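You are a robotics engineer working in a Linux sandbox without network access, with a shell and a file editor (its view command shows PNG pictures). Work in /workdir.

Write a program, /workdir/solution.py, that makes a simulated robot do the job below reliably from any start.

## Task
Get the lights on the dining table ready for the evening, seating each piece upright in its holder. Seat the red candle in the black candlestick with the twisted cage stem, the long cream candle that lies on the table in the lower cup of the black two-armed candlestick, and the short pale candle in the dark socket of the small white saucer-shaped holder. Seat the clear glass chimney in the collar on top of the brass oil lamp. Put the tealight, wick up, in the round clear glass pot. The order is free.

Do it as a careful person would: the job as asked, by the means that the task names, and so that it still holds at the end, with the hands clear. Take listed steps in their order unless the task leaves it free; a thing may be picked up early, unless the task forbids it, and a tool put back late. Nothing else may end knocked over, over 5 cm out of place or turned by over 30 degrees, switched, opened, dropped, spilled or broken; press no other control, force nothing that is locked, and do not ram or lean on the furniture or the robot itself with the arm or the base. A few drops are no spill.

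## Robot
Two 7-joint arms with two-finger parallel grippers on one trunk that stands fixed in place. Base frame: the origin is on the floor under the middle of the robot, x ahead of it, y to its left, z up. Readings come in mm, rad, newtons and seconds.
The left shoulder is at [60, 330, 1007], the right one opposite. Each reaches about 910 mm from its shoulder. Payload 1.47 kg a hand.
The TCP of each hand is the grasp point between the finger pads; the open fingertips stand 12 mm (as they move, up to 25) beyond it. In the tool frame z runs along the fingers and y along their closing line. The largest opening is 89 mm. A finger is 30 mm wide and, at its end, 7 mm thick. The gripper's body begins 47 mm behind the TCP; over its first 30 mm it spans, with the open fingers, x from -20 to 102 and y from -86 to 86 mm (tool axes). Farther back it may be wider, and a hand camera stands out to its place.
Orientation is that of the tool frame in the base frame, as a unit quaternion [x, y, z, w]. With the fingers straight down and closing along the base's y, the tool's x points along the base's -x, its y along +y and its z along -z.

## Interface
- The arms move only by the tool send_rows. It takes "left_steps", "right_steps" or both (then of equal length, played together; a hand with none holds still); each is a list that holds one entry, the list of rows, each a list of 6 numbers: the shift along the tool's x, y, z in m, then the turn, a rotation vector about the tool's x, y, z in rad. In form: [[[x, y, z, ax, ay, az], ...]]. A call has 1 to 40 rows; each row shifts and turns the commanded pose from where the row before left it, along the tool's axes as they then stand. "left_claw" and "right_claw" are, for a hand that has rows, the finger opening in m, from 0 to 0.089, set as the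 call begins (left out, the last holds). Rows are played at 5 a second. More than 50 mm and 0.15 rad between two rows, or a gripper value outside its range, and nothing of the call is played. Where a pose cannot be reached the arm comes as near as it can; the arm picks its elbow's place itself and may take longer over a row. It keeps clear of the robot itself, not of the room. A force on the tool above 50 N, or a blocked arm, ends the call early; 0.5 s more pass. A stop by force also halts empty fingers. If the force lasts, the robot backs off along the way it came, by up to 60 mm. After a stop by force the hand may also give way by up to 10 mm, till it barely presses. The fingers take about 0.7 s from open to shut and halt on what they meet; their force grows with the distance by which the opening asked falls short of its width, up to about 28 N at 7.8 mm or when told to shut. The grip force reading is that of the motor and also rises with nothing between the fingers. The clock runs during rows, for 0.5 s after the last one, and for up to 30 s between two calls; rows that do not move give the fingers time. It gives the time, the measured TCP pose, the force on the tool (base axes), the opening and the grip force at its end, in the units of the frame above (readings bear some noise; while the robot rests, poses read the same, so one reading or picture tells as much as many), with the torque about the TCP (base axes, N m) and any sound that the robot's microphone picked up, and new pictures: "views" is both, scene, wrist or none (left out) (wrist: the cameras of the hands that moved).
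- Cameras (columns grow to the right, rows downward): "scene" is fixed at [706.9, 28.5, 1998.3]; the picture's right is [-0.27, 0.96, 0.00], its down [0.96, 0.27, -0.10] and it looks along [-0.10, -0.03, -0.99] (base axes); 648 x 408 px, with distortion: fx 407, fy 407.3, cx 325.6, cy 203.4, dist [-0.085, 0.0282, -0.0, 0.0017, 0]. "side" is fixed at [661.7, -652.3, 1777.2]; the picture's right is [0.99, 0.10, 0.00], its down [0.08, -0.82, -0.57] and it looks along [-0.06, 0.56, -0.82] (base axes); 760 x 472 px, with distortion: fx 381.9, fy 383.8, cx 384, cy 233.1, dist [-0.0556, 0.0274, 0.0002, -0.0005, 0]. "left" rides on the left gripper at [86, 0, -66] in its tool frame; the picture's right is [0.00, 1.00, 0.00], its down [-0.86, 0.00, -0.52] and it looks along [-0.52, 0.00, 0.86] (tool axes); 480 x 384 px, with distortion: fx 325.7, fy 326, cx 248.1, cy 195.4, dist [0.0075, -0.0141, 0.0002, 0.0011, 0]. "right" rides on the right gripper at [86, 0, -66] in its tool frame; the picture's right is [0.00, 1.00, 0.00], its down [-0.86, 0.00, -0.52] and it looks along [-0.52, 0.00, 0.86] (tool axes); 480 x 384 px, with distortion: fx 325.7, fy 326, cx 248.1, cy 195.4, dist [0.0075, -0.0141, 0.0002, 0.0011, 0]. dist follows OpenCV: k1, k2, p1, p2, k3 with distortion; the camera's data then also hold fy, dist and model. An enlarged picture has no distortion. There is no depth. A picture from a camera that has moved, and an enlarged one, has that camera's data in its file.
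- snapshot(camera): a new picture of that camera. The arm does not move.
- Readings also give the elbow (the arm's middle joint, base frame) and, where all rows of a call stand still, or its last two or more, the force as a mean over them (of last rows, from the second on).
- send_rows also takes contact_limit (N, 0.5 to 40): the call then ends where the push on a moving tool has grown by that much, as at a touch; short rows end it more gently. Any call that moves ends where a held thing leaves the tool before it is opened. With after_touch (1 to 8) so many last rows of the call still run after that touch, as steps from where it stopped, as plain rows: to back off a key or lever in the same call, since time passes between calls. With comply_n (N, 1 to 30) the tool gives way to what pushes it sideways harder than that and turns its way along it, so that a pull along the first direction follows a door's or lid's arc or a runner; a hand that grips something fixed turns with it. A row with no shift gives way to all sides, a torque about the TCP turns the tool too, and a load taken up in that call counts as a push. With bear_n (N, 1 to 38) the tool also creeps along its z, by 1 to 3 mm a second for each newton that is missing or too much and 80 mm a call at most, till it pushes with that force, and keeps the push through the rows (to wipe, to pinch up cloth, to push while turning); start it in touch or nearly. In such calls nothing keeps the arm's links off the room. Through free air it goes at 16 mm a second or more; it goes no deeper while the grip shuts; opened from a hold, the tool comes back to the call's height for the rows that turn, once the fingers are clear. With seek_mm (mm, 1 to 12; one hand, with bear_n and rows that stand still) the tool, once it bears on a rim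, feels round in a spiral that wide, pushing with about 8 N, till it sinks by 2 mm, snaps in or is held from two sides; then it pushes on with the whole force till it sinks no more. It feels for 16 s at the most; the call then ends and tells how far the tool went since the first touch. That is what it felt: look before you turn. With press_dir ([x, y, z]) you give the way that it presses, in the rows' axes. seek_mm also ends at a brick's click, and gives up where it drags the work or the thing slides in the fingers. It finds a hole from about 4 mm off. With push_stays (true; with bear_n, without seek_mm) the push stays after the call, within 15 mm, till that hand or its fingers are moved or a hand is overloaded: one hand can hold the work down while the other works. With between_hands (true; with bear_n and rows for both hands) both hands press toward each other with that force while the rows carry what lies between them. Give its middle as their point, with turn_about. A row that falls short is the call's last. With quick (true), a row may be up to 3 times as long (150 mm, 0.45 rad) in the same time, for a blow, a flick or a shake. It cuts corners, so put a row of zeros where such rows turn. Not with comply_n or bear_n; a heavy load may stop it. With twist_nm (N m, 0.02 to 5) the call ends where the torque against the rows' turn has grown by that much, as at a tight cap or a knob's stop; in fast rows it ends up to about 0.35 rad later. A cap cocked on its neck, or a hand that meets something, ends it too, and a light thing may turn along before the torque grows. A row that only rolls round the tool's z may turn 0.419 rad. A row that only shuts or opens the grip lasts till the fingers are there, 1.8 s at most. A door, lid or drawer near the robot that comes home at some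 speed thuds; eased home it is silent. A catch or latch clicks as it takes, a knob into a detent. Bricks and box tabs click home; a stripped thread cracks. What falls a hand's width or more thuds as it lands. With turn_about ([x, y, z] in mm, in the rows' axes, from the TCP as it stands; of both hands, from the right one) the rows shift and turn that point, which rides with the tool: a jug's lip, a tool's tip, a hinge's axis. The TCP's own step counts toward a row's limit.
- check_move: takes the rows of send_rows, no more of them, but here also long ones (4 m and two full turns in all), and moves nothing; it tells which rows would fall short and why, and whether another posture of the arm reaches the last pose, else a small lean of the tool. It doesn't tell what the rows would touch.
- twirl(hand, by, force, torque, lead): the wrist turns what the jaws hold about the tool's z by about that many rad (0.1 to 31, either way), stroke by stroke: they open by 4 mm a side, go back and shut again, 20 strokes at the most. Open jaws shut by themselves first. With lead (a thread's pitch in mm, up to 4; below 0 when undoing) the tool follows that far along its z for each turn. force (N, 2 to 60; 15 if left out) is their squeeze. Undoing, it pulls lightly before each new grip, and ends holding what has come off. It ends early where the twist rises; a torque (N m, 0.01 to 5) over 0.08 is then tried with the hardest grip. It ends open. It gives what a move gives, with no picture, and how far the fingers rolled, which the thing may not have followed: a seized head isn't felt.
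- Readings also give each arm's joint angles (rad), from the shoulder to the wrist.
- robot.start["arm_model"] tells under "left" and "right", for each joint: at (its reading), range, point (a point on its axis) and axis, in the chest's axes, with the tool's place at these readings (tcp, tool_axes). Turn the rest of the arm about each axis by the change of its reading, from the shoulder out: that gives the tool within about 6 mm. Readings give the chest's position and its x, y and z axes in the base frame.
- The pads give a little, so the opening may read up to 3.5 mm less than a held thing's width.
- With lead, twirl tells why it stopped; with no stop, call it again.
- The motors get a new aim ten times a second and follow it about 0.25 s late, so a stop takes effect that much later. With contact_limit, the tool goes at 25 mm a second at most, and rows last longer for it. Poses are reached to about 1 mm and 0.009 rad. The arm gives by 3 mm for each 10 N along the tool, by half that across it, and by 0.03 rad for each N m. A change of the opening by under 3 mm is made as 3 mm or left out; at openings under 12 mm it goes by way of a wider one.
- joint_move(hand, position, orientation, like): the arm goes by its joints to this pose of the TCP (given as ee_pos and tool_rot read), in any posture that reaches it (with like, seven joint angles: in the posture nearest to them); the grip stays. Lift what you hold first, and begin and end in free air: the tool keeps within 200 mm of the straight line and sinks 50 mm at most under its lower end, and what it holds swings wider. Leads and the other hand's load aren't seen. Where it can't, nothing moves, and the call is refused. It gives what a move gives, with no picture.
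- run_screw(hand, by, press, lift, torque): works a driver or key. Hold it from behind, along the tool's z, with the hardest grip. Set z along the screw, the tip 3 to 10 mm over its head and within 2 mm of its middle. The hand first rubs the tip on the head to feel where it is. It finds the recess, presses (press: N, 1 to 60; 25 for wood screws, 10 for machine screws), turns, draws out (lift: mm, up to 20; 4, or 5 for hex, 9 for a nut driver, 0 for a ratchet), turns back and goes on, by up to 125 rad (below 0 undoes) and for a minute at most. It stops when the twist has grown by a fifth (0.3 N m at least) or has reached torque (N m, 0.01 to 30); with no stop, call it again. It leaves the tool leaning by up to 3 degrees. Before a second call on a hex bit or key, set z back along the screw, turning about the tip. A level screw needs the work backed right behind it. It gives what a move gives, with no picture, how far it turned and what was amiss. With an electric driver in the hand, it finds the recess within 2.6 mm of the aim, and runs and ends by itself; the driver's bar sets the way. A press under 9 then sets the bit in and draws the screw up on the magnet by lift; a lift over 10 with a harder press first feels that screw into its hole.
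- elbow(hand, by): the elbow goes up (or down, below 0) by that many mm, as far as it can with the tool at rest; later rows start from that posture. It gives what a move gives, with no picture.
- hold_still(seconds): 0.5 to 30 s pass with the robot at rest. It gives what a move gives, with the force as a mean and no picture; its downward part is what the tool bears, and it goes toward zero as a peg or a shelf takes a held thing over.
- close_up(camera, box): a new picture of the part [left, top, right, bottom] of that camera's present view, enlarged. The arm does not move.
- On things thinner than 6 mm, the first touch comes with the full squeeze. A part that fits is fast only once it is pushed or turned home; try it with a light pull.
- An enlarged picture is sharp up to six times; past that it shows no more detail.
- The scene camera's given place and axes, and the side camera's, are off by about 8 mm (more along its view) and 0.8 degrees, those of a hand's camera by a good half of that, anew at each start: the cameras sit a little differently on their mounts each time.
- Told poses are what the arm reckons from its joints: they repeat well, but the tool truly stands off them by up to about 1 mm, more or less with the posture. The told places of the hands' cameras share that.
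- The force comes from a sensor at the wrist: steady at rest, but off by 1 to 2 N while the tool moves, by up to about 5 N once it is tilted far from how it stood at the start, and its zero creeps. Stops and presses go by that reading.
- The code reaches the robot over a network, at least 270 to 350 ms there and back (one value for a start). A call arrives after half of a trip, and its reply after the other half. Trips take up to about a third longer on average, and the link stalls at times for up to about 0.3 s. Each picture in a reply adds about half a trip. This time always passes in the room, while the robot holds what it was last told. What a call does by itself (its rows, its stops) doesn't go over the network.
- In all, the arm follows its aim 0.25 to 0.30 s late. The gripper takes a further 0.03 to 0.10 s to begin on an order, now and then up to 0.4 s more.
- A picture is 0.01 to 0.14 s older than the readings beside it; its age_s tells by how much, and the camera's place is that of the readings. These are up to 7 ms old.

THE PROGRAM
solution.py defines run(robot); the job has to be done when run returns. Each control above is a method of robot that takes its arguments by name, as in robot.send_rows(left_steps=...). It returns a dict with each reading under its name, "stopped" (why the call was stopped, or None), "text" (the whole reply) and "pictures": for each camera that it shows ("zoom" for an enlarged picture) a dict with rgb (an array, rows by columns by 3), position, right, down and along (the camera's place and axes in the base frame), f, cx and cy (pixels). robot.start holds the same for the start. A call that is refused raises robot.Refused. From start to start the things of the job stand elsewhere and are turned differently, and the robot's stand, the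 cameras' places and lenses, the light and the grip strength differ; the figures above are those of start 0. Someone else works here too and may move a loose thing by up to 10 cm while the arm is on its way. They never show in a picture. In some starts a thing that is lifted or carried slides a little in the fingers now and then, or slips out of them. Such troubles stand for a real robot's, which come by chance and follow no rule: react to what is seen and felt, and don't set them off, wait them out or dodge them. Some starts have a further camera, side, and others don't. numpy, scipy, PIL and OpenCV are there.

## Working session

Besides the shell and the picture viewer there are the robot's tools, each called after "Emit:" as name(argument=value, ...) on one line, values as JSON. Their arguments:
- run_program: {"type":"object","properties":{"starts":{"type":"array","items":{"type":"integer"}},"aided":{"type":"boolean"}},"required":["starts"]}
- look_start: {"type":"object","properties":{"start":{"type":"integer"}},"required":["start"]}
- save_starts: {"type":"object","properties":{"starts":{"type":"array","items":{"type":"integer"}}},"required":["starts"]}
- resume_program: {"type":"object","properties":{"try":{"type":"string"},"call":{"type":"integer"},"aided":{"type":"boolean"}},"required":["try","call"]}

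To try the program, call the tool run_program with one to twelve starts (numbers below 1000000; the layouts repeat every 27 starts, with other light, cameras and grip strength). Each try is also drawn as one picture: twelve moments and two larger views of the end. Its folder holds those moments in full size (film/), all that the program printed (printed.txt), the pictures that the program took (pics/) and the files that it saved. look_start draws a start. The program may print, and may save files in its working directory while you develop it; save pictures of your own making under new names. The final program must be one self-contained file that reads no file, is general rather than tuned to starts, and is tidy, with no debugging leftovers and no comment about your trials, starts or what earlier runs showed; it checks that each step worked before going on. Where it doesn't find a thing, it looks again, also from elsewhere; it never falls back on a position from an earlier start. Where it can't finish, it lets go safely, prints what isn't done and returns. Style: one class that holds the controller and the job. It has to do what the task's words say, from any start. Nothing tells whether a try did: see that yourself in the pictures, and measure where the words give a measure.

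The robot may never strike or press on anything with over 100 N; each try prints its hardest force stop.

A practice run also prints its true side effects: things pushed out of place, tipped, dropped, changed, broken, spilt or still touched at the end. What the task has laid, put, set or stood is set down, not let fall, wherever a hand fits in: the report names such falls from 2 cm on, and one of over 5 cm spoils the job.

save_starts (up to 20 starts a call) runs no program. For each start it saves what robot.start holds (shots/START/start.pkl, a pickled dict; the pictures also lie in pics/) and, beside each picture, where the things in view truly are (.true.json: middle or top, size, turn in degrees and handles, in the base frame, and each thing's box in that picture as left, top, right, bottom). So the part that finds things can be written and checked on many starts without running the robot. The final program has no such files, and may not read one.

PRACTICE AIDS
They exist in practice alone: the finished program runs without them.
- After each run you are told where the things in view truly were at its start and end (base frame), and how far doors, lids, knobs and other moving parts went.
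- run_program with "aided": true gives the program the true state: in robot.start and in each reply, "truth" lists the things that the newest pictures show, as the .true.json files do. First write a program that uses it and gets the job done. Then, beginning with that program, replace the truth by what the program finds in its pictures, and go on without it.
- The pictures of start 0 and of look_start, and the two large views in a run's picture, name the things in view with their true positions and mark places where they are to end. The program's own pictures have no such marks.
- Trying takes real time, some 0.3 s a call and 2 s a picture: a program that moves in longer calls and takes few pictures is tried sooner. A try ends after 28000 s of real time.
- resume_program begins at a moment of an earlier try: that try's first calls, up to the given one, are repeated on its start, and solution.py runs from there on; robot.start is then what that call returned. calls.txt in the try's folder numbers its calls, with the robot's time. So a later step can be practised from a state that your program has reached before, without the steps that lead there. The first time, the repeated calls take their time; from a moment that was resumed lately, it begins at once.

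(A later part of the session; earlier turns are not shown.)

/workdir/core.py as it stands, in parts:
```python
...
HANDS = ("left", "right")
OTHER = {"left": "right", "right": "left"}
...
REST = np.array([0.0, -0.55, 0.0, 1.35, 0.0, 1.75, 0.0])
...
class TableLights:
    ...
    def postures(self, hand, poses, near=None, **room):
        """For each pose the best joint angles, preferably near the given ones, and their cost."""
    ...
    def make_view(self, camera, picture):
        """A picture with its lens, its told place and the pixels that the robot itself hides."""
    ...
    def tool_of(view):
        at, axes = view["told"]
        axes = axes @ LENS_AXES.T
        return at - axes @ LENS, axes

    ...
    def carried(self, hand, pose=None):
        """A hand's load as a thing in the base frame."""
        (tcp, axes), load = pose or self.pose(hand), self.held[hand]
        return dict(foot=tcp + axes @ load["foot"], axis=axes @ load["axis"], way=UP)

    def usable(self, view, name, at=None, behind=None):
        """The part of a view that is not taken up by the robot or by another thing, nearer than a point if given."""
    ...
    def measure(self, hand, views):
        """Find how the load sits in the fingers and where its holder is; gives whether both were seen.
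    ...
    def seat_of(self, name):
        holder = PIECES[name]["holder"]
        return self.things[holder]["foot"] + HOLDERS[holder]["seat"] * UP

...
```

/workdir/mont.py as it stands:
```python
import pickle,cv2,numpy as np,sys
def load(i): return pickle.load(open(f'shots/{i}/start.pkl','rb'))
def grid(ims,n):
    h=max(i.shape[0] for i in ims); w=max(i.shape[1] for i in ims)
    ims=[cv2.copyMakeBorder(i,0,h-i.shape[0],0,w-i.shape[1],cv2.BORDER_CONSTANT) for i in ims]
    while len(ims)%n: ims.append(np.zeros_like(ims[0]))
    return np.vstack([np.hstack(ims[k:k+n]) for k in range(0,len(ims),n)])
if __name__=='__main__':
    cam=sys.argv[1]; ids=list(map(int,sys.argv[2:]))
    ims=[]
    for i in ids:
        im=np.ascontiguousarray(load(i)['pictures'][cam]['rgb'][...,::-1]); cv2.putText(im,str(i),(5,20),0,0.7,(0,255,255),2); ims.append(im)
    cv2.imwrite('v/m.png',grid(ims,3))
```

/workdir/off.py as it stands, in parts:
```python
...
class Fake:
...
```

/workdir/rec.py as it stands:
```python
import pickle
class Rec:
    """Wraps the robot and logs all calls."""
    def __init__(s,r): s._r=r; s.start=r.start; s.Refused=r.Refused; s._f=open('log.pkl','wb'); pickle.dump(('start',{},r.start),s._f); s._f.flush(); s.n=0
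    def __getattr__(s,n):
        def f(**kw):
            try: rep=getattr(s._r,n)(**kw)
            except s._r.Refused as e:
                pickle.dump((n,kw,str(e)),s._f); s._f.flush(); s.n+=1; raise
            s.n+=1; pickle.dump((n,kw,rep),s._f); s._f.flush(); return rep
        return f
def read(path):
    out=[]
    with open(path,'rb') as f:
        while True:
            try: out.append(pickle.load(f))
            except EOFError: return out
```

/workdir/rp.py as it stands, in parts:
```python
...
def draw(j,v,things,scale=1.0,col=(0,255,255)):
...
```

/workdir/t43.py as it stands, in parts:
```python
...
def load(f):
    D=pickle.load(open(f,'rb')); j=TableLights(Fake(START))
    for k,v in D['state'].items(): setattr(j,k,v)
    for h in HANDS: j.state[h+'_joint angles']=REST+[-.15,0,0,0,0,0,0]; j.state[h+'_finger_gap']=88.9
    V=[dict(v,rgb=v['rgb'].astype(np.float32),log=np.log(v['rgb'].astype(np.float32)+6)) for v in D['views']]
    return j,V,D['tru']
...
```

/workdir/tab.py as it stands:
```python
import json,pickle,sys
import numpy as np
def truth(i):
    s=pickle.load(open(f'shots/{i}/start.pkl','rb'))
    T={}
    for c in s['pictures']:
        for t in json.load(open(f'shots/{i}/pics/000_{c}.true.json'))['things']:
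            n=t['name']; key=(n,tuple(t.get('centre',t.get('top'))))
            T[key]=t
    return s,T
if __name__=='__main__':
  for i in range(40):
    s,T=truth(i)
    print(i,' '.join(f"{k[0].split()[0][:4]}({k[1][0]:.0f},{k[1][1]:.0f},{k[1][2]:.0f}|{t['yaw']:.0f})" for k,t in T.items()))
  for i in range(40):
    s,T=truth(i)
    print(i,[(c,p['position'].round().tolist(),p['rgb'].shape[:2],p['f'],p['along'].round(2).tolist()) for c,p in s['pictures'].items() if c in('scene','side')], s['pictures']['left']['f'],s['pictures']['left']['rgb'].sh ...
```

View /workdir/v/a144.png

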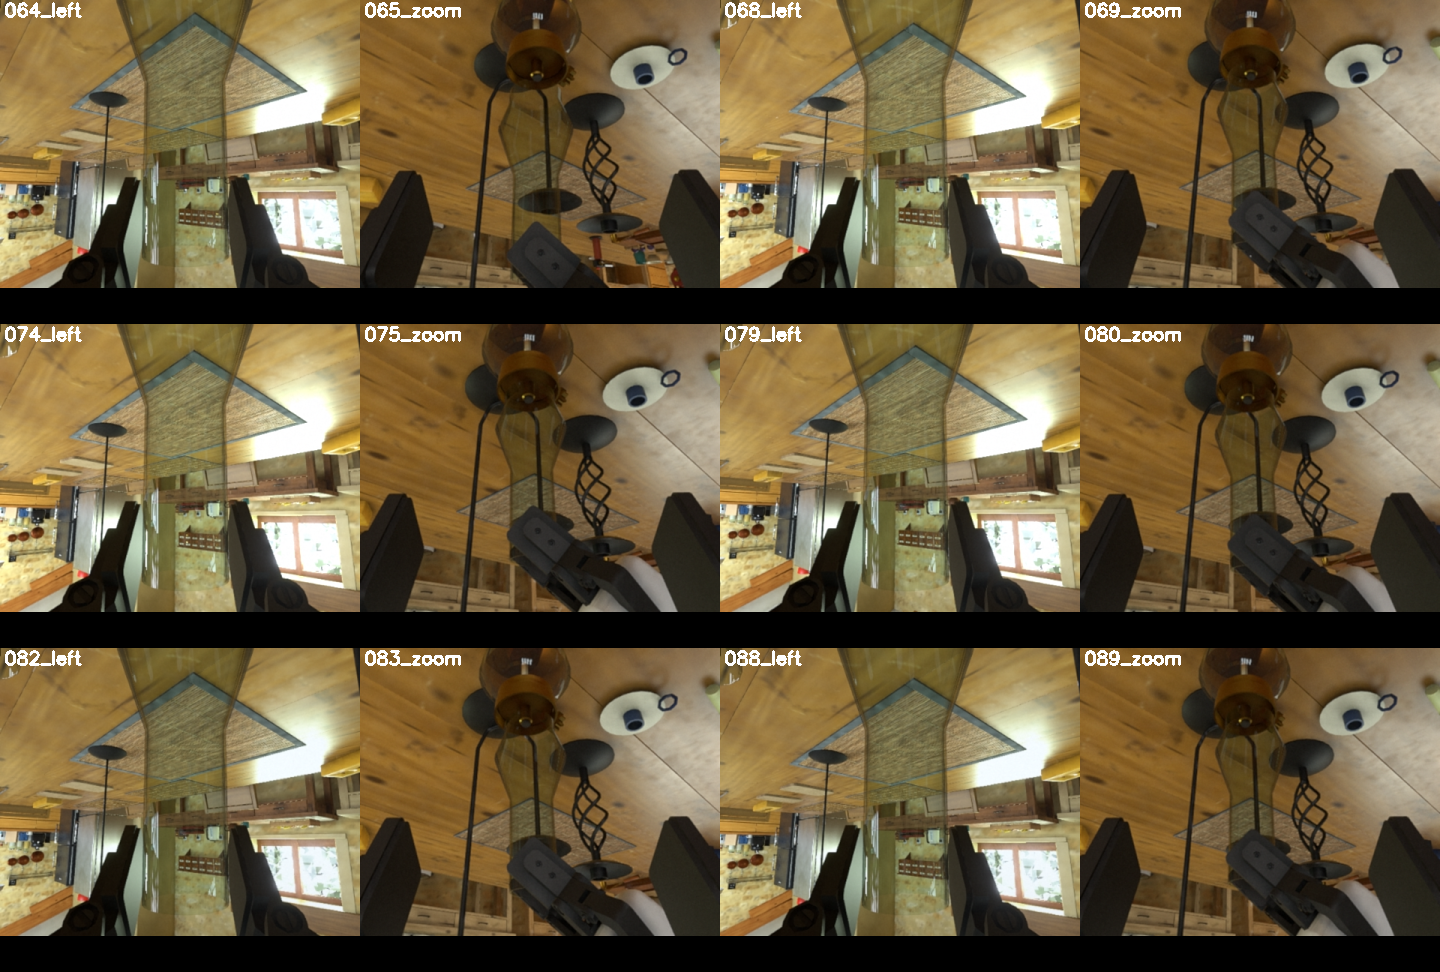

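```bash
cd /workdir && cat src/3a_view.py; cat rp.py | head -60; cat runs/050_start144/pics/065_zoom.json; echo; cat runs/050_start144/pics/064_left.json; echo; ls -la runs/*/log.pkl | awk '$5>2000000{print $5,$9}' | tail -40
```

```text
    # ---------------------------------------------------------------- pictures

    def make_view(self, camera, picture):
        """A picture with its lens, its told place and the pixels that the robot itself hides."""
        left, _, right = np.linalg.svd(np.column_stack([picture[key] for key in ("right", "down", "along")]))
        rgb = cv2.GaussianBlur(picture["rgb"].astype(np.float32), (0, 0), 0.7)
        view = dict(camera=camera, told=(np.array(picture["position"], float), left @ right), rgb=rgb,
                    focal=np.array([picture["f"], picture.get("fy", picture["f"])]),
                    centre=np.array([picture["cx"], picture["cy"]]), dist=picture.get("dist", np.zeros(5)),
                    log=np.log(rgb + 6), hidden=np.zeros(rgb.shape[:2], np.uint8),
                    loads={load["name"]: self.carried(hand) for hand, load in self.held.items() if load})
        view = self.corrected(view, self.mounts[camera])
        for hand in HANDS:
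            if hand == camera:
                self.hide_fingers(view, hand)
                continue
            centres, radii = self.arm_spheres(hand, self.joints(hand), self.gap(hand), None)
            for centre, radius in zip(centres[0], radii):
                if (centre - view["at"]) @ view["axes"][:, 2] > 2 * radius:
                    self.paint(view, view["hidden"], centre + 1.15 * radius * self.ring(12) @ view["axes"].T)
        return view

    @staticmethod
    def corrected(view, mount):
        """The view with the camera shifted and turned from its told place, along its own axes."""
        at, axes = view["told"]
        return dict(view, at=at + axes @ mount[:3], axes=axes @ turned(mount[3:]))

    @staticmethod
    def tool_of(view):
        at, axes = view["told"]
        axes = axes @ LENS_AXES.T
        return at - axes @ LENS, axes

    @staticmethod
    def ring(count):
        angles = np.arange(count) * 2 * np.pi / count
        return np.column_stack([np.cos(angles), np.sin(angles), np.zeros(count)])

    @staticmethod
    def project(view, points):
        local = (points - view["at"]) @ view["axes"]
        flat = local[..., :2] / np.maximum(local[..., 2:], 5)
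        if np.any(view["dist"]):
            k1, k2, p1, p2 = view["dist"][:4]
            square = np.minimum((flat ** 2).sum(-1, keepdims=True), 1.5)
            flat = flat * (1 + k1 * square + k2 * square ** 2 + 2 * flat.clip(-2, 2) @ [[p2], [p1]]) + square * [p2, p1]
        return flat * view["focal"] + view["centre"]

    def paint(self, view, mask, points):
        """Mark the convex hull of these points in a mask."""
        points = points[(points - view["at"]) @ view["axes"][:, 2] > 10]
        if len(points) > 2:
            pixels = self.project(view, points).clip(-3000, 3000).round().astype(np.int32)
            cv2.fillConvexPoly(mask, cv2.convexHull(pixels), 1)

    def hide_fingers(self, view, hand):
        tcp, axes = self.tool_of(view)
        side, tip = self.gap(hand) / 2, fingertip(self.gap(hand))
        for sign in (1, -1):
            for ends in (((tip + 1.5, 9), (tip - 40, 15)), ((tip - 30, 24), (tip - 62, 48))):
                corners = [(x, sign * (side + y), z) for z, thick in ends for x in (-17, 17) for y in (-1, thick)]
                self.paint(view, view["hidden"], tcp + np.array(corners) @ axes.T)

    def photograph(self, camera, around=None):
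        """A new view from a camera, enlarged to the part that holds these points if any are given."""
        if around is None:
            picture = self.call("snapshot", camera=camera)["pictures"][camera]
        else:
            whole = self.lenses[camera]
            if camera in HANDS:
                tcp, axes = self.pose(camera)
                whole = self.corrected(dict(whole, told=(tcp + axes @ LENS, axes @ LENS_AXES)), self.mounts[camera])
            size = np.array(whole["rgb"].shape[1::-1])
            pixels = self.project(whole, np.array(around)).clip(0, size)
            half = np.maximum(np.ptp(pixels, axis=0) / 2, size / 10)
            middle = ((pixels.min(0) + pixels.max(0)) / 2).clip(half, size - half)
            box = [int(edge) for edge in (*(middle - half), *(middle + half))]
            picture = self.call("close_up", camera=camera, box=box)["pictures"]["zoom"]
        view = self.make_view(camera, picture)
        if camera in HANDS:
            tcp, axes = self.tool_of(view)
            twist = Rotation.from_matrix(axes) * Rotation.from_quat(self.state[camera + "_tool_rot"]).inv()
            self.bias[camera] = (tcp - self.state[camera + "_ee_pos"], twist.as_matrix())
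        return view

    @staticmethod
    def sample(image, pixels):
        """The image's values at an array of pixel places."""
        flat = pixels.reshape(-1, 2).astype(np.float32)
        padded = np.resize(flat, (len(flat) // 1024 + 1, 1024, 2))
        values = cv2.remap(image, padded, None, cv2.INTER_LINEAR, borderMode=cv2.BORDER_CONSTANT)
        return values.reshape(-1, *image.shape[2:])[:len(flat)].reshape(pixels.shape[:-1] + image.shape[2:])

    def table_points(self, low, high, step):
        x, y = np.meshgrid(np.arange(low[0], high[0], step), np.arange(low[1], high[1], step), indexing="ij")
        return np.stack([x, y, np.full(x.shape, self.table)], -1)

import pickle,numpy as np,time,sys,glob,cv2
from rec import read
from core import *
from off import things_from, Fake
from mont import grid
np.set_printoptions(precision=2,suppress=True,linewidth=200)
def rundir(a): return sorted(glob.glob('runs/*'))[-1] if a=='-' else sorted(glob.glob('runs/'+a))[-1]
def views_of(run,upto=None,cls=TableLights):
    L=read(rundir(run)+'/log.pkl'); j=cls(Fake(L[0][2])); views=[]
    for i,(n,k,r) in enumerate(L[1:upto],1):
        if not isinstance(r,dict): continue
        j.state.update(r)
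        if n in('snapshot','close_up'):
            v=j.make_view(k['camera'],list(r['pictures'].values())[0]); v['i']=i; views.append(v)
    return j,views,L
def draw(j,v,things,scale=1.0,col=(0,255,255)):
    im=np.ascontiguousarray(v['rgb'][...,::-1].clip(0,255).astype(np.uint8)); im=cv2.resize(im,None,fx=scale,fy=scale,interpolation=cv2.INTER_CUBIC)
    for n,t in things.items():
        p,a,ok=j.outline(v,j.edges[n],t['foot'][None],t['axis'][None],t.get('way',UP)[None])
        p=p[0][ok[0]]; p=p[(p-v['at'])@v['axes'][:,2]>10]
        for q in j.project(v,p):
            q=((q+.5)*scale-.5).round().astype(int)
            if 0<=q[0]<im.shape[1] and 0<=q[1]<im.shape[0]: cv2.circle(im,tuple(map(int,q)),0 if scale<1.5 else 1,col,-1)
    return im
def calibrated(run):
    j,views,L=views_of(run); j.mounts,j.table,d=pickle.load(open(rundir(run)+'/cal.pkl','rb'))
    views=[j.corrected(v,j.mounts[v['camera']]+(d[k] if k<len(d) else 0)) for k,v in enumerate(views)]
    j.table_edge=j.find_table_edge(views[:12])
    from tab import truth
    T=things_from(list(truth(int(run.split('start')[1]))[1].values()))
    return j,views,L,T
{"position": [566.3, -224.0, 1141.9], "right": [-0.7031, 0.7111, 0.0031], "down": [0.4098, 0.4016, 0.819], "along": [0.5811, 0.5771, -0.5738], "f": 401.4, "cx": 226.7, "cy": 151.7, "age_s": 0.038}
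{"position": [663.4, 29.1, 1090.7], "right": [0.7112, 0.703, 0.0052], "down": [0.1293, -0.138, 0.982], "along": [0.691, -0.6977, -0.1891], "f": 325.7, "cx": 248.1, "cy": 195.4, "fy": 326.0, "dist": [0.0075, -0.0141, 0.0002, 0.0011, 0], "model": "radial", "age_s": 0.025}
2985020 runs/010_start0/log.pkl
2994822 runs/011_start0/log.pkl
36580461 runs/012_start0/log.pkl
18965464 runs/015_start3/log.pkl
36960533 runs/026_start123/log.pkl
25411652 runs/026_start42/log.pkl
25414208 runs/026_start69/log.pkl
25414855 runs/028_start123/log.pkl
25414779 runs/028_start15/log.pkl
25414658 runs/028_start42/log.pkl
25414752 runs/028_start69/log.pkl
25414847 runs/028_start96/log.pkl
19448455 runs/029_start22/log.pkl
19454776 runs/029_start25/log.pkl
19452908 runs/029_start7/log.pkl
17831402 runs/031_start125/log.pkl
32465762 runs/032_start1000/log.pkl
14542794 runs/032_start1001/log.pkl
32468384 runs/032_start1002/log.pkl
13630702 runs/037_start140/log.pkl
2981908 runs/038_start1001/log.pkl
2981913 runs/038_start1008/log.pkl
2981916 runs/038_start1015/log.pkl
2981902 runs/038_start177/log.pkl
9385426 runs/040_start177/log.pkl
2981916 runs/041_start1015/log.pkl
2981903 runs/041_start141/log.pkl
20074960 runs/042_start177/log.pkl
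25426104 runs/043_start150/log.pkl
25423059 runs/043_start177/log.pkl
19455226 runs/043_start3/log.pkl
19458135 runs/043_start7/log.pkl
2981910 runs/049_start148/log.pkl
2981916 runs/049_start149/log.pkl
2981906 runs/049_start161/log.pkl
2981902 runs/049_start177/log.pkl
2981901 runs/050_start143/log.pkl
2981910 runs/050_start144/log.pkl
2981906 runs/050_start161/log.pkl
2981902 runs/050_start177/log.pkl
```

```bash
cd /workdir && cat > rv.py <<'E'
"""Rebuild the views of a measure call from a try's pictures and states."""
import pickle,json,glob,sys,numpy as np,cv2
from core import *
from off import Fake
from rp import draw
np.set_printoptions(precision=2,suppress=True,linewidth=200)
def states(run):
    f=open(f'runs/{run}/states.pkl','rb'); S={}
    try:
        while True: n,b=pickle.load(f); S[n]=pickle.loads(b)
    except EOFError: return S
def pics(run):
    """call number -> picture file"""
    calls=[int(l.split()[0]) for l in open(f'runs/{run}/calls.txt') if l.split()[-1] in('snapshot','close_up')]
    fs=sorted((f for f in glob.glob(f'runs/{run}/pics/*.json') if '/000_' not in f and 'true' not in f),key=lambda f:int(f.split('/')[-1].split('_')[0]))
    assert len(fs)==len(calls),(len(fs),len(calls)); return dict(zip(calls,fs))
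def pic(f): return dict(json.load(open(f)),rgb=cv2.imread(f[:-4]+'png')[...,::-1].copy())
START=pickle.load(open('shots/0/start.pkl','rb'))
def setup(run,S,P,n,hand,cls=TableLights):
    """Job and views for the measure whose own picture is call n."""
    j=cls(Fake(START))
    for k,v in S[n].items(): setattr(j,k,pickle.loads(pickle.dumps(v)))
    j.bias={h:(np.zeros(3),np.eye(3)) for h in HANDS}; A,B=pic(P[n]),pic(P[n+1]); o=OTHER[hand]
    tcp,axes=j.tool_of(j.make_view(hand,A))
    j.state[hand+'_ee_pos']=tcp; j.state[hand+'_tool_rot']=Rotation.from_matrix(axes).as_quat(); j.state[hand+'_finger_gap']=j.held[hand]['width']
    j.state[o+'_joint angles']=REST; j.state[hand+'_joint angles']=j.postures(hand,[(tcp,axes)],REST,load=None,skip='lamp',touch='lamp')[0][0]
    j.state[o+'_finger_gap']=89.
    return j,[j.make_view(hand,A),j.make_view(o,B)]
if __name__=='__main__':
    run='050_start144'; S=states(run); P=pics(run); ims=[]
    for n in (50,53,58,70,83,101):
        j,V=setup(run,S,P,n,'left'); f0=j.things['lamp']['foot'].copy(); before=dict(j.things['lamp'])
        r=j.measure('left',V); res,sc,sh,sl,shift=j.debug
        print(n,r,f0,'->',j.things['lamp']['foot'],'logged',S[n+2]['things']['lamp']['foot'],round(sc,2),round(sh,2),sl,[(round(q[0],2),round(q[1],2)) for q in res])
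        v=V[1]; v['rgb']=v['rgb']*1.6*(0.5+0.5*j.usable(v,'lamp',j.seat_of('chimney')))[...,None]
        im=draw(j,v,{'lamp':j.things['lamp'],'chimney':j.carried('left')},3); h,w=im.shape[:2]; ims.append(im[:560,w//2-240:w//2+240])
    cv2.imwrite('v/b144.png',np.vstack([np.hstack(ims[:3]),np.hstack(ims[3:])]))
E
python3 rv.py
```

```text
50 True [741.47 -50.71 758.22] -> [740.35 -46.98 758.18] logged [740.12 -45.41 759.36] 0.4 0.44 [40.16  0.87  0.01 -0.11 -0.  ] [(np.float64(0.11), np.float64(0.52)), (np.float64(0.4), np.float64(0.44)), (np.float64(0.37), np.float64(0.53)), (np.float64(0.38), np.float64(0.5))]
53 True [740.12 -45.41 759.36] -> [738.96 -44.75 759.89] logged [738.8  -44.67 759.78] 0.51 0.54 [-0.42 -0.1  -0.   -0.05 -0.  ] [(np.float64(0.51), np.float64(0.54)), (np.float64(0.51), np.float64(0.48)), (np.float64(0.42), np.float64(0.54)), (np.float64(0.43), np.float64(0.51))]
58 True [738.8  -44.67 759.78] -> [737.14 -44.86 760.38] logged [737.33 -44.81 760.22] 0.48 0.51 [-0.   -0.28  0.01  0.04  0.  ] [(np.float64(0.48), np.float64(0.51)), (np.float64(0.48), np.float64(0.53)), (np.float64(0.4), np.float64(0.5)), (np.float64(0.39), np.float64(0.55))]
70 True [737.5  -42.29 759.42] -> [736.06 -39.14 759.58] logged [736.71 -39.04 759.95] 0.47 0.44 [-0.41  0.35 -0.    0.01  0.  ] [(np.float64(0.42), np.float64(0.42)), (np.float64(0.47), np.float64(0.44)), (np.float64(0.42), np.float64(0.42)), (np.float64(0.36), np.float64(0.43))]
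83 True [736.81 -33.45 760.37] -> [735.86 -29.54 761.44] logged [735.98 -29.57 761.46] 0.55 0.45 [-0.28 -0.29 -0.    0.01 -0.  ] [(np.float64(0.55), np.float64(0.45)), (np.float64(0.5), np.float64(0.47)), (np.float64(0.47), np.float64(0.49)), (np.float64(0.47), np.float64(0.48))]
101 True [735.95 -21.39 766.05] -> [733.34 -20.05 764.87] logged [733.65 -18.01 765.55] 0.5 0.42 [ 2.69  1.65  0.01 -0.04 -0.  ] [(np.float64(0.5), np.float64(0.42)), (np.float64(0.38), np.float64(0.42)), (np.float64(0.47), np.float64(0.42)), (np.float64(0.47), np.float64(0.42))]
```

View /workdir/v/b144.png

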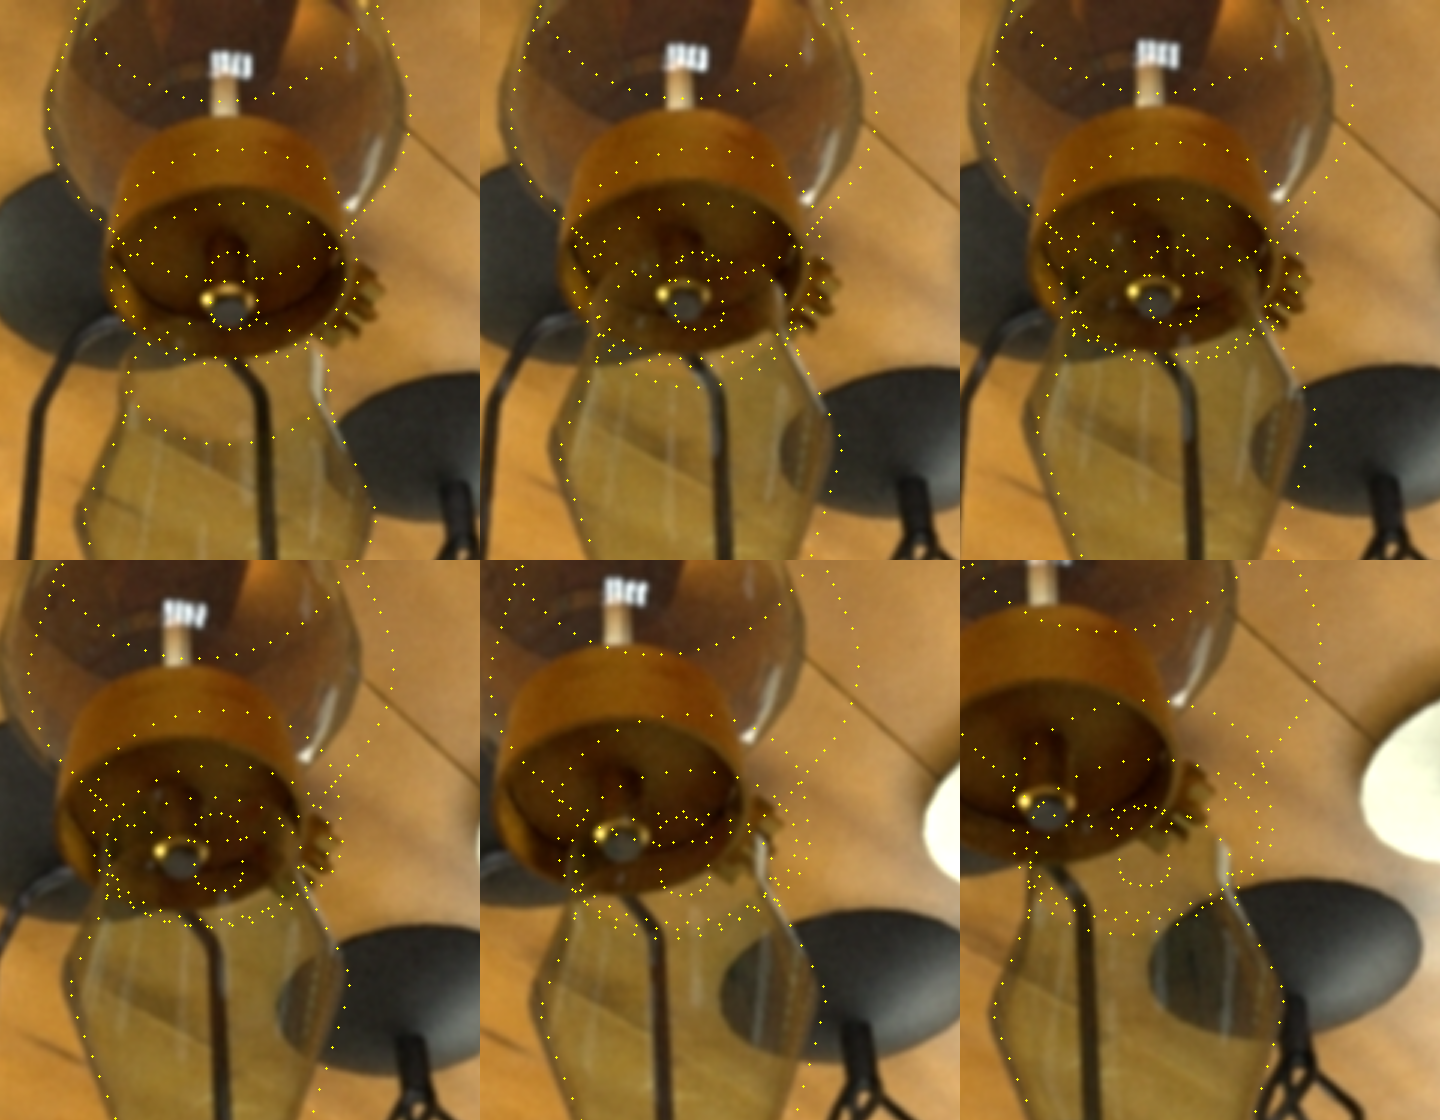

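```bash
cd /workdir && ls && cp solution_v44.py solution.py && wc -l src/* && cat src/3d_survey.py
```

```text
__pycache__
a.txt
b.txt
base.py
build.py
cal.py
cal0.pkl
cal2.py
core.py
core_bg.py
core_v20.py
core_v21.py
dev.py
drops.txt
dstat.py
e1.py
ed.py
final.py
fing.py
fing2.py
mc.py
mj.py
mlib.py
mm.py
mode.txt
mont.py
mset.py
off.py
pics
prof.py
rec.py
replay.py
resume.txt
rp.py
runs
rv.py
shots
show.py
showlog.py
solution.py
solution_v23.py
solution_v30.py
solution_v34.py
solution_v44.py
src
src_tilt
src_v23
src_v30
src_v34
src_v44
start0
states.pkl
stub.py
t1.py
t10.py
t11.py
t12.py
t13.py
t14.py
t15.py
t16.py
t17.py
t18.py
t19.py
t2.py
t20.py
t21.py
t22.py
t23.py
t24.py
t25.py
t26.py
t27.py
t28.py
t29.py
t3.py
t30.py
t31.py
t32.py
t33.py
t34.py
t35.py
t36.py
t37.py
t38.py
t39.py
t4.py
t40.py
t41.py
t42.py
t43.py
t44.py
t45.py
t46.py
t47.py
t48.py
t49.py
t5.py
t6.py
t7.py
t8.py
t9.py
tab.py
v
   162 src/0head.py
   240 src/1kin.py
    94 src/2move.py
    98 src/3a_view.py
   141 src/3b_cal.py
   368 src/3c_find.py
   135 src/3d_survey.py
   273 src/4plan.py
   266 src/5job.py
  1777 total
    # ---------------------------------------------------------------- looking

    def camera_pose(self, at, aim, down):
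        """The tool pose that puts the hand's camera there, looking at a point, with the picture's down that way."""
        along, down, right = tool_frame(np.subtract(aim, at), down).T[[2, 0, 1]]
        axes = np.column_stack([-right, down, along]) @ LENS_AXES.T
        return at - axes @ LENS, axes

    def overview(self):
        """Two enlarged views of the table from the scene camera."""
        return [self.photograph("scene", [(x, y, self.table) for x in (470, 1020) for y in span])
                for span in ((-620, 60), (-120, 560))]

    def survey(self, shift):
        """Views of the whole work area from the empty hands and from above."""
        views = []
        hands = [hand for hand in HANDS if not self.held[hand]]
        for hand in hands:
            self.park(hand)
        for hand in hands:
            side = 1 if hand == "left" else -1
            self.set_fingers(hand, 89)
            for at, aim, roll in SURVEY:
                pose = self.camera_pose(np.add(at, shift) * (1, side, 1),
                                        (*np.add(aim, shift[:2]) * (1, side), self.table),
                                        -heading(side * np.radians(roll)))
                joints, cost = self.postures(hand, [pose])
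                if np.isfinite(cost[0]):
                    self.travel(hand, joints[0])
                    views.append(self.photograph(hand))
            self.park(hand)
        return views + self.overview()

    def look_around(self, wanted):
        """Survey the table, from other places again while one of these things is not found."""
        for shift in SURVEY_SHIFTS:
            views = self.survey(shift)
            if not self.handled:
                views = self.calibrate(views)
                self.table_edge = self.find_table_edge(views)
            self.watch(views)
            for name in (name for name in CLEAR if name in self.doubted):
                thing = self.orient(name, self.find(name, views)[1], views)
                if not thing and name in self.handled:
                    thing = self.find_in_holder(name, views)
                if thing:
                    self.put(name, thing)
                    self.judge(name)
            if self.doubted.isdisjoint(wanted):
                break

    def find_in_holder(self, name, views, hand=None):
        """A piece's pose in its holder, or None if the views do not show it there."""
        if PIECES.get(name, {}).get("holder") not in self.things:
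            return None
        seat = self.seat_of(name)
        if name == "tealight":
            thing = self.find(name, views, seat, hand)[1]
            return thing if thing and self.in_holder(name, thing) else None
        feet, axes = np.tile(seat, (len(AROUND), 1)), unit(UP + 1.5 * AROUND / PIECES[name]["length"])
        guess = dict(foot=seat, axis=UP, way=UP)
        masks = [self.usable(view, name, seat) for view in views]
        scores = self.score(views, masks, self.visible_edges(name, guess), feet, axes, axes, 4)[0]
        best = (scores - np.minimum(2 * np.hypot(*axes[:, :2].T), 0.15)).argmax()
        score, seen, thing = self.refine(name, dict(guess, axis=axes[best]), views, hand, loose=True)
        self.debug = score, seen, thing
        return thing if score > 0.3 and seen > 0.5 and self.in_holder(name, thing) else None

    def judge(self, name):
        """Count a piece as seated only while it is known to stand upright in its holder."""
        thing = self.things[name]
        if self.in_holder(name, thing) and thing["axis"][2] > np.cos(np.radians(8)):
            self.seated.add(name)
        else:
            self.seated.discard(name)

    def watch(self, views):
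        """Follow up any thing that the views show to have left its place."""
        for name in self.standing(*self.seated, *self.doubted):
            score, seen = self.rate(name, self.things[name], views)
            if seen > 0.5 and score < 0.7 * CLEAR[name]:
                other_score, other = self.find(name, views, self.middle(name, self.things[name]))
                if other_score > score + 0.25 and (other := self.orient(name, other, views)):
                    self.put(name, other)

    def slid(self, hand, slides):
        """The foot and axis of a hand's load for rows of slides in the fingers.

        A slide is a shift down the load's axis, a shift across it and a swing about the closing line, which the
        pads allow, and then a shift along that line and a swing against the pads, which they hardly do.
        """
        piece, (tcp, axes) = self.carried(hand), self.pose(hand)
        reach, across = (tcp - piece["foot"]) @ piece["axis"], np.cross(axes[:, 1], piece["axis"])
        down, aside, swing, shift, rock = np.split(slides, 5, -1)
        axis = piece["axis"] @ turned(swing * axes[:, 1] + rock * across).swapaxes(-1, -2)
        return piece["foot"] + reach * piece["axis"] + aside * across + shift * axes[:, 1] - (reach + down) * axis, axis

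    def rate_slides(self, hand, slides, views, widths):
        """How well the views show a hand's load after each of these slides, with a discount for large ones."""
        name, (feet, axes) = self.held[hand]["name"], self.slid(hand, slides)
        masks = [self.usable(view, name, self.pose(hand)[0], PIECES[name]["holder"]) for view in views]
        scores = [self.score([view], [mask], self.raised_edges(name), feet, axes, axes, width)[0]
                  for view, mask, width in zip(views, masks, widths)]
        return np.mean(scores, 0) - 0.05 * np.minimum(np.linalg.norm(slides[:, :3] / (8, 6, 0.1), axis=1), 2)

    def measure(self, hand, views):
        """Find how the load sits in the fingers and where its holder is; gives whether both were seen.

        The views are the hand's own and one from the side.
        """
        name = self.held[hand]["name"]
        holder = PIECES[name]["holder"]
        edges, stand, top = self.raised_edges(name), self.things[holder], self.edges[holder]
        top = top[np.abs(top[:, 1] - HOLDERS[holder]["seat"]) < 40]
        masks = [self.usable(view, name, self.pose(hand)[0], holder) for view in views]
        holder_masks = [self.usable(view, holder, self.seat_of(name)) for view in views]
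        scores = self.rate_slides(hand, SLIDES, views, (1.0, 2.5))
        guess, results = np.zeros(5), []
        for _ in range(4):
            parts = [(edges, masks, lambda x, guess=guess: (*self.slid(hand, guess + x[:5]), UP, x[5])),
                     (top, holder_masks, lambda x: (stand["foot"] + x[6:9], UP, stand["way"], x[9]))]
            x, shares, righted = self.fit(views, parts, [4, 4, 0.04, 0.3, 0.004, 0.2, 3, 3, 2, 0.1], hand)
            slide = guess + x[:5]
            results.append((self.rate_slides(hand, slide[None], righted, (0.7, 1.5))[0], shares[1], slide, x[6:9]))
            scores[np.linalg.norm((SLIDES - guess)[:, :3] / (5, 5, 0.08), axis=1) < 1] = -1
            guess = SLIDES[scores.argmax()]
        score, share, slide, shift = max(results, key=lambda result: result[0])
        self.debug = results, score, share, slide, shift
        if score < 0.25 or share < 0.2:
            return False
        (tcp, axes), (foot, axis) = self.pose(hand), self.slid(hand, slide)
        self.held[hand].update(foot=axes.T @ (foot - tcp), axis=axes.T @ axis, sag=0.0)
        self.put(holder, dict(stand, foot=stand["foot"] + shift))
        return True
```

```bash
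cd /workdir && cat src/5job.py
```

```text
    # ---------------------------------------------------------------- the job

    def take(self, name, hand, style, joints):
        """Grip a piece and lift it; gives False, with the hand clear, if the piece has been moved meanwhile."""
        def grasp():
            return self.grasp(name, self.things[name], style)

        width = PIECES[name]["width"]
        self.set_fingers(hand, width + PLAY)
        self.travel_to(hand, self.hover(name, self.things[name], grasp()), joints)
        views = self.overview()
        self.watch(views)
        if self.relocate(name, [self.photograph(hand), *views], hand):
            return False
        self.glide_freely(hand, self.hover(name, self.things[name], grasp(), 0.45))
        if self.relocate(name, [self.photograph(hand)], hand):
            self.withdraw(hand)
            return False
        self.glide_freely(hand, self.hover(name, self.things[name], grasp(), 0.1), row=5)
        if self.glide(hand, grasp(), row=1.5, contact_limit=4):
            if np.linalg.norm(self.pose(hand)[0] - grasp()[0]) > 6:
                raise RuntimeError(f"the fingers were stopped short of the {name}")
            self.shift(hand, [(2.5 * UP, 2.5)])
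        self.set_fingers(hand, 0)
        if not 0.7 * width < self.gap(hand) < width + 8:
            self.set_fingers(hand, width + PLAY)
            self.doubted.add(name)
            raise RuntimeError(f"the fingers did not get the {name}")
        load = self.load_in(name, self.things[name], self.pose(hand))
        self.held[hand] = dict(load, foot=load["foot"] * (1, 0, 1), axis=unit(load["axis"] * (1, 0, 1)),
                               width=self.gap(hand))
        self.handled.add(name)
        self.shift(hand, [(6 * UP, 3), ((LIFT - 6 + load["sag"]) * UP, 10)])
        return True

    def release(self, hand, thing):
        """Open the fingers on a load that is to rest in this pose, and draw them away.

        The tealight is still short of the pot's floor, so the grip on it is eased first, lest it be flicked.
        """
        load, self.held[hand] = self.held[hand], None
        name = load["name"]
        self.things[name] = thing
        for play in (-2, 1.2, 8) if name == "tealight" else (PLAY,):
            self.set_fingers(hand, load["width"] + play)
        tcp, axes = self.pose(hand)
        away = UP if name == "tealight" or rest_of(thing) == LYING else -axes[:, 2]
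        self.shift(hand, [(20 * away, 5), (75 * away, 12)])

    def lay_down(self, hand):
        """Put the load on a free part of the table."""
        load = self.held[hand]
        plan = self.plan_rest(hand, load, self.joints(hand))
        if not plan:
            raise RuntimeError(f"there is no place to put the {load['name']} down")
        _, thing, (tcp, axes), joints = plan
        self.travel_to(hand, (tcp + (LIFT + load["sag"]) * UP, axes), joints)
        if self.shift(hand, [((10 - LIFT - load["sag"]) * UP, 4), (-15 * UP, 1.5)], contact_limit=3):
            self.shift(hand, [(1.5 * UP, 1.5)])
        self.release(hand, thing)

    def lower(self, hand):
        """Lower the load till it or the hand bears on something; gives how far its foot then is over its seat."""
        name = self.held[hand]["name"]
        height = self.carried(hand)["foot"][2] - self.seat_of(name)[2]
        quick = max(height - 45, 0)
        if not self.shift(hand, [(-quick * UP, 4), ((quick - height - 9) * UP, 1.5)], contact_limit=3):
            self.shift(hand, [((height + 9) * UP, 5)], contact_limit=8)
            raise RuntimeError(f"the {name} meets no seat")
        return self.carried(hand)["foot"][2] - self.seat_of(name)[2]

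    def side_view(self, hand, name):
        """An enlarged view from a hand of a holder's top and the space over it."""
        return self.photograph(hand, [self.seat_of(name) + height * UP + corner
                                      for height in (-15, PIECES[name]["length"] + 55) for corner in 70 * self.ring(8)])

    def line_up(self, hand, angle):
        """Bring a long piece upright just over its socket, by eye; gives the tool's pose for that."""
        load = self.held[hand]
        name = load["name"]
        for _ in range(5):
            if not self.measure(hand, [self.photograph(hand), self.side_view(OTHER[hand], name)]):
                raise RuntimeError(f"the {name} and its holder are not seen together")
            tcp, axes = self.over_rim(load, angle, 14 if name == "chimney" else 8)
            off = self.carried(hand)["foot"] - self.carried(hand, (tcp, axes))["foot"]
            if np.hypot(*off[:2]) < 3.5 and abs(off[2]) < 5 and self.carried(hand)["axis"][2] > 0.9993:
                return tcp, axes
            if off[2] < 0:
                self.shift(hand, [(-off[2] * UP, 5)], contact_limit=8)
            self.glide_freely(hand, (tcp + 12 * UP * (np.hypot(*off[:2]) > 15), axes), row=5)
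        raise RuntimeError(f"the {name} does not line up with its holder")

    def insert(self, hand, angle):
        """Lower a long piece to its seat, trying again a little aside where it meets the rim."""
        load = self.held[hand]
        holder, way = HOLDERS[PIECES[load["name"]]["holder"]], heading(angle)
        for ahead, aside in ((0, 0), (0, 0), (1, 0), (-1, 0), (0, 1), (0, -1)):
            tcp, axes = self.line_up(hand, angle)
            self.glide_freely(hand, (tcp + 2 * (ahead * way + aside * np.cross(UP, way)), axes), row=2)
            if self.lower(hand) < 0.55 * (holder["rim"] - holder["seat"]):
                return
            self.shift(hand, [(max(self.over_rim(load, angle, 8)[0][2] - self.pose(hand)[0][2], 4) * UP, 3)])
        raise RuntimeError(f"the {load['name']} does not go into its holder")

    def seat(self, hand):
        """Seat the load in its holder and see that it stands there; leaves it held if the holder has moved."""
        load, watcher = self.held[hand], OTHER[hand]
        name = load["name"]
        holder = PIECES[name]["holder"]
        plan = self.plan_seating(hand, load, self.joints(hand))
        if not plan:
            self.setbacks[name] += 1
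            self.lay_down(hand)
            return
        _, angle, joints = plan
        self.travel_to(hand, self.before_rim(load, angle), joints)
        views = self.overview()
        self.watch(views)
        if self.relocate(holder, [self.photograph(hand), *views], hand):
            return
        self.glide_freely(hand, self.over_rim(load, angle, 28 + load["sag"]))
        if name == "tealight":
            if self.relocate(holder, [self.photograph(hand)], hand):
                return
            self.glide_freely(hand, self.over_rim(load, angle, 10))
            if self.lower(hand) > 45:
                raise RuntimeError("the hand does not get deep enough into the pot")
        else:
            self.travel(watcher, self.plan_watching(hand, angle))
            self.insert(hand, angle)
        self.shift(hand, [((2 if name == "tealight" else 1) * UP, 1)])
        self.release(hand, dict(foot=self.seat_of(name), axis=UP, way=UP))
        others = self.overview() if name == "tealight" else [self.side_view(watcher, name)]
        self.confirm(name, [self.photograph(hand), *others], hand)

    def confirm(self, name, views, hand):
        """See that a piece stands upright in its holder."""
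        thing = self.find_in_holder(name, views, hand)
        if not thing:
            self.doubted.add(name)
            raise RuntimeError(f"the {name} is not seen in its holder")
        self.put(name, thing)
        self.judge(name)
        if name not in self.seated:
            raise RuntimeError(f"the {name} is not upright in its holder")

    def withdraw(self, hand):
        """Draw a hand that is close to something back to where there is room."""
        tcp, axes = self.pose(hand)
        if self.clearance(hand, self.joints(hand))[0] > 25:
            return
        ends = [(tcp + 80 * unit(way), axes) for way in (UP, UP - axes[:, 2], -axes[:, 2])]
        joints, cost = self.inverse(hand, *map(np.array, zip(*ends)), [self.joints(hand)] * len(ends))
        room = np.where(np.isfinite(cost), self.clearance(hand, joints), -np.inf)
        self.glide(hand, ends[0 if self.held[hand] else room.argmax()], row=5, contact_limit=8)

    def move_pot(self, distance, roll=0.0):
        """Take the pot by its wall, carry it this far and set it down; with a roll, empty it there and put it back."""
        plan = self.plan_pinching(distance, roll)
        if not plan:
            raise RuntimeError("no hand can move the pot")
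        _, hand, style, joints, shift = plan
        self.set_fingers(hand, PINCH_GAP)
        tcp, axes = self.pinch(*style)
        self.travel_to(hand, (tcp + 60 * UP, axes), joints)
        if self.relocate("pot", [self.photograph(hand), *self.overview()], hand):
            return
        self.glide_freely(hand, self.pinch(*style), row=3)
        self.set_fingers(hand, 0)
        self.handled.add("pot")
        tcp, pot = self.pose(hand)[0], self.things["pot"]
        passed = list(takewhile(lambda pose: not self.glide(hand, pose, row=4, contact_limit=12),
                                self.pot_route(style, shift, roll)))
        if roll:
            self.things.pop("tealight")
            self.doubted.add("tealight")
            for place, axes in passed[::-1]:
                self.glide(hand, (place + 25 * UP, axes), row=6, contact_limit=12)
        self.shift(hand, [((tcp - self.pose(hand)[0]) * UP, 1.5)], contact_limit=5)
        self.put("pot", dict(pot, foot=pot["foot"] + (self.pose(hand)[0] - tcp) * (1, 1, 0)))
        self.set_fingers(hand, PINCH_GAP)
        self.shift(hand, [(60 * UP, 6)])
        self.relocate("pot", [self.photograph(hand), *self.overview()], hand)

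    def pick_up(self, name):
        """Take a piece so that it can be seated, or else move it to where it can be taken so."""
        for hand in HANDS:
            self.park(hand)
        self.watch(self.overview())
        thing = self.things[name]
        upset = name == "tealight" and rest_of(thing) != STANDING
        if upset and self.in_holder(name, thing):
            self.setbacks[name] += 1
            self.move_pot(POUR_SHIFT, POUR_ROLL)
            return
        plan, relay = None if upset else self.plan_direct(name, thing), None
        if not plan or (plan[0] > 4 and rest_of(thing) == LYING):
            relay = self.plan_relay(name, thing)
            if relay and plan and relay[0] > plan[0] - 1:
                relay = None
        if plan or relay:
            _, hand, style, joints = relay or plan
            if self.take(name, hand, style, joints) and relay:
                self.setbacks[name] += 1
                self.lay_down(hand)
        elif name == "tealight" and "pot" not in self.handled and not self.can_seat(name):
            self.move_pot(POT_SHIFT)
        else:
            self.setbacks[name] += MOST_SETBACKS // 2
            raise RuntimeError(f"no hand can take the {name} and seat it")

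    def step(self, name):
        """Bring one piece a step nearer to its seat."""
        wanted = {name, PIECES[name]["holder"]}
        hand = next((hand for hand, load in self.held.items() if load), None)
        if hand and self.held[hand]["name"] != name:
            self.lay_down(hand)
        elif self.doubted & wanted:
            self.look_around(wanted)
            if self.doubted & wanted:
                self.setbacks[name] = MOST_SETBACKS
                raise RuntimeError("not found: " + ", ".join(self.doubted & wanted))
        elif hand:
            self.park(OTHER[hand])
            self.seat(hand)
        else:
            self.pick_up(name)

    def attempt(self, action, *arguments):
        """Carry out an action; gives False, with the hands drawn back, if it goes wrong."""
        try:
            action(*arguments)
            return True
        except RuntimeError as trouble:
            print("Setback:", trouble)
        for hand in HANDS:
            with suppress(RuntimeError):
                self.withdraw(hand)
        return False

    def let_go(self):
        """Put down whatever is still held, and take both hands clear."""
        for hand in HANDS:
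            for _ in range(4):
                if self.held[hand]:
                    self.attempt(self.park, OTHER[hand])
                    self.attempt(self.lay_down, hand)
        for hand in HANDS:
            self.attempt(self.park, hand)

    def run(self):
        if self.attempt(self.look_around, CLEAR):
            for _ in range(2):
                for name in PIECES:
                    self.setbacks[name] = 0
                    for _ in range(4 * MOST_SETBACKS):
                        if name not in self.seated and self.setbacks[name] < MOST_SETBACKS:
                            if not self.attempt(self.step, name):
                                self.setbacks[name] += 1
        self.let_go()
        left = [name for name in PIECES if name not in self.seated]
        print("Not seated: " + ", ".join(left) if left else "All five pieces are seated.")


def run(robot):
    TableLights(robot).run()
```

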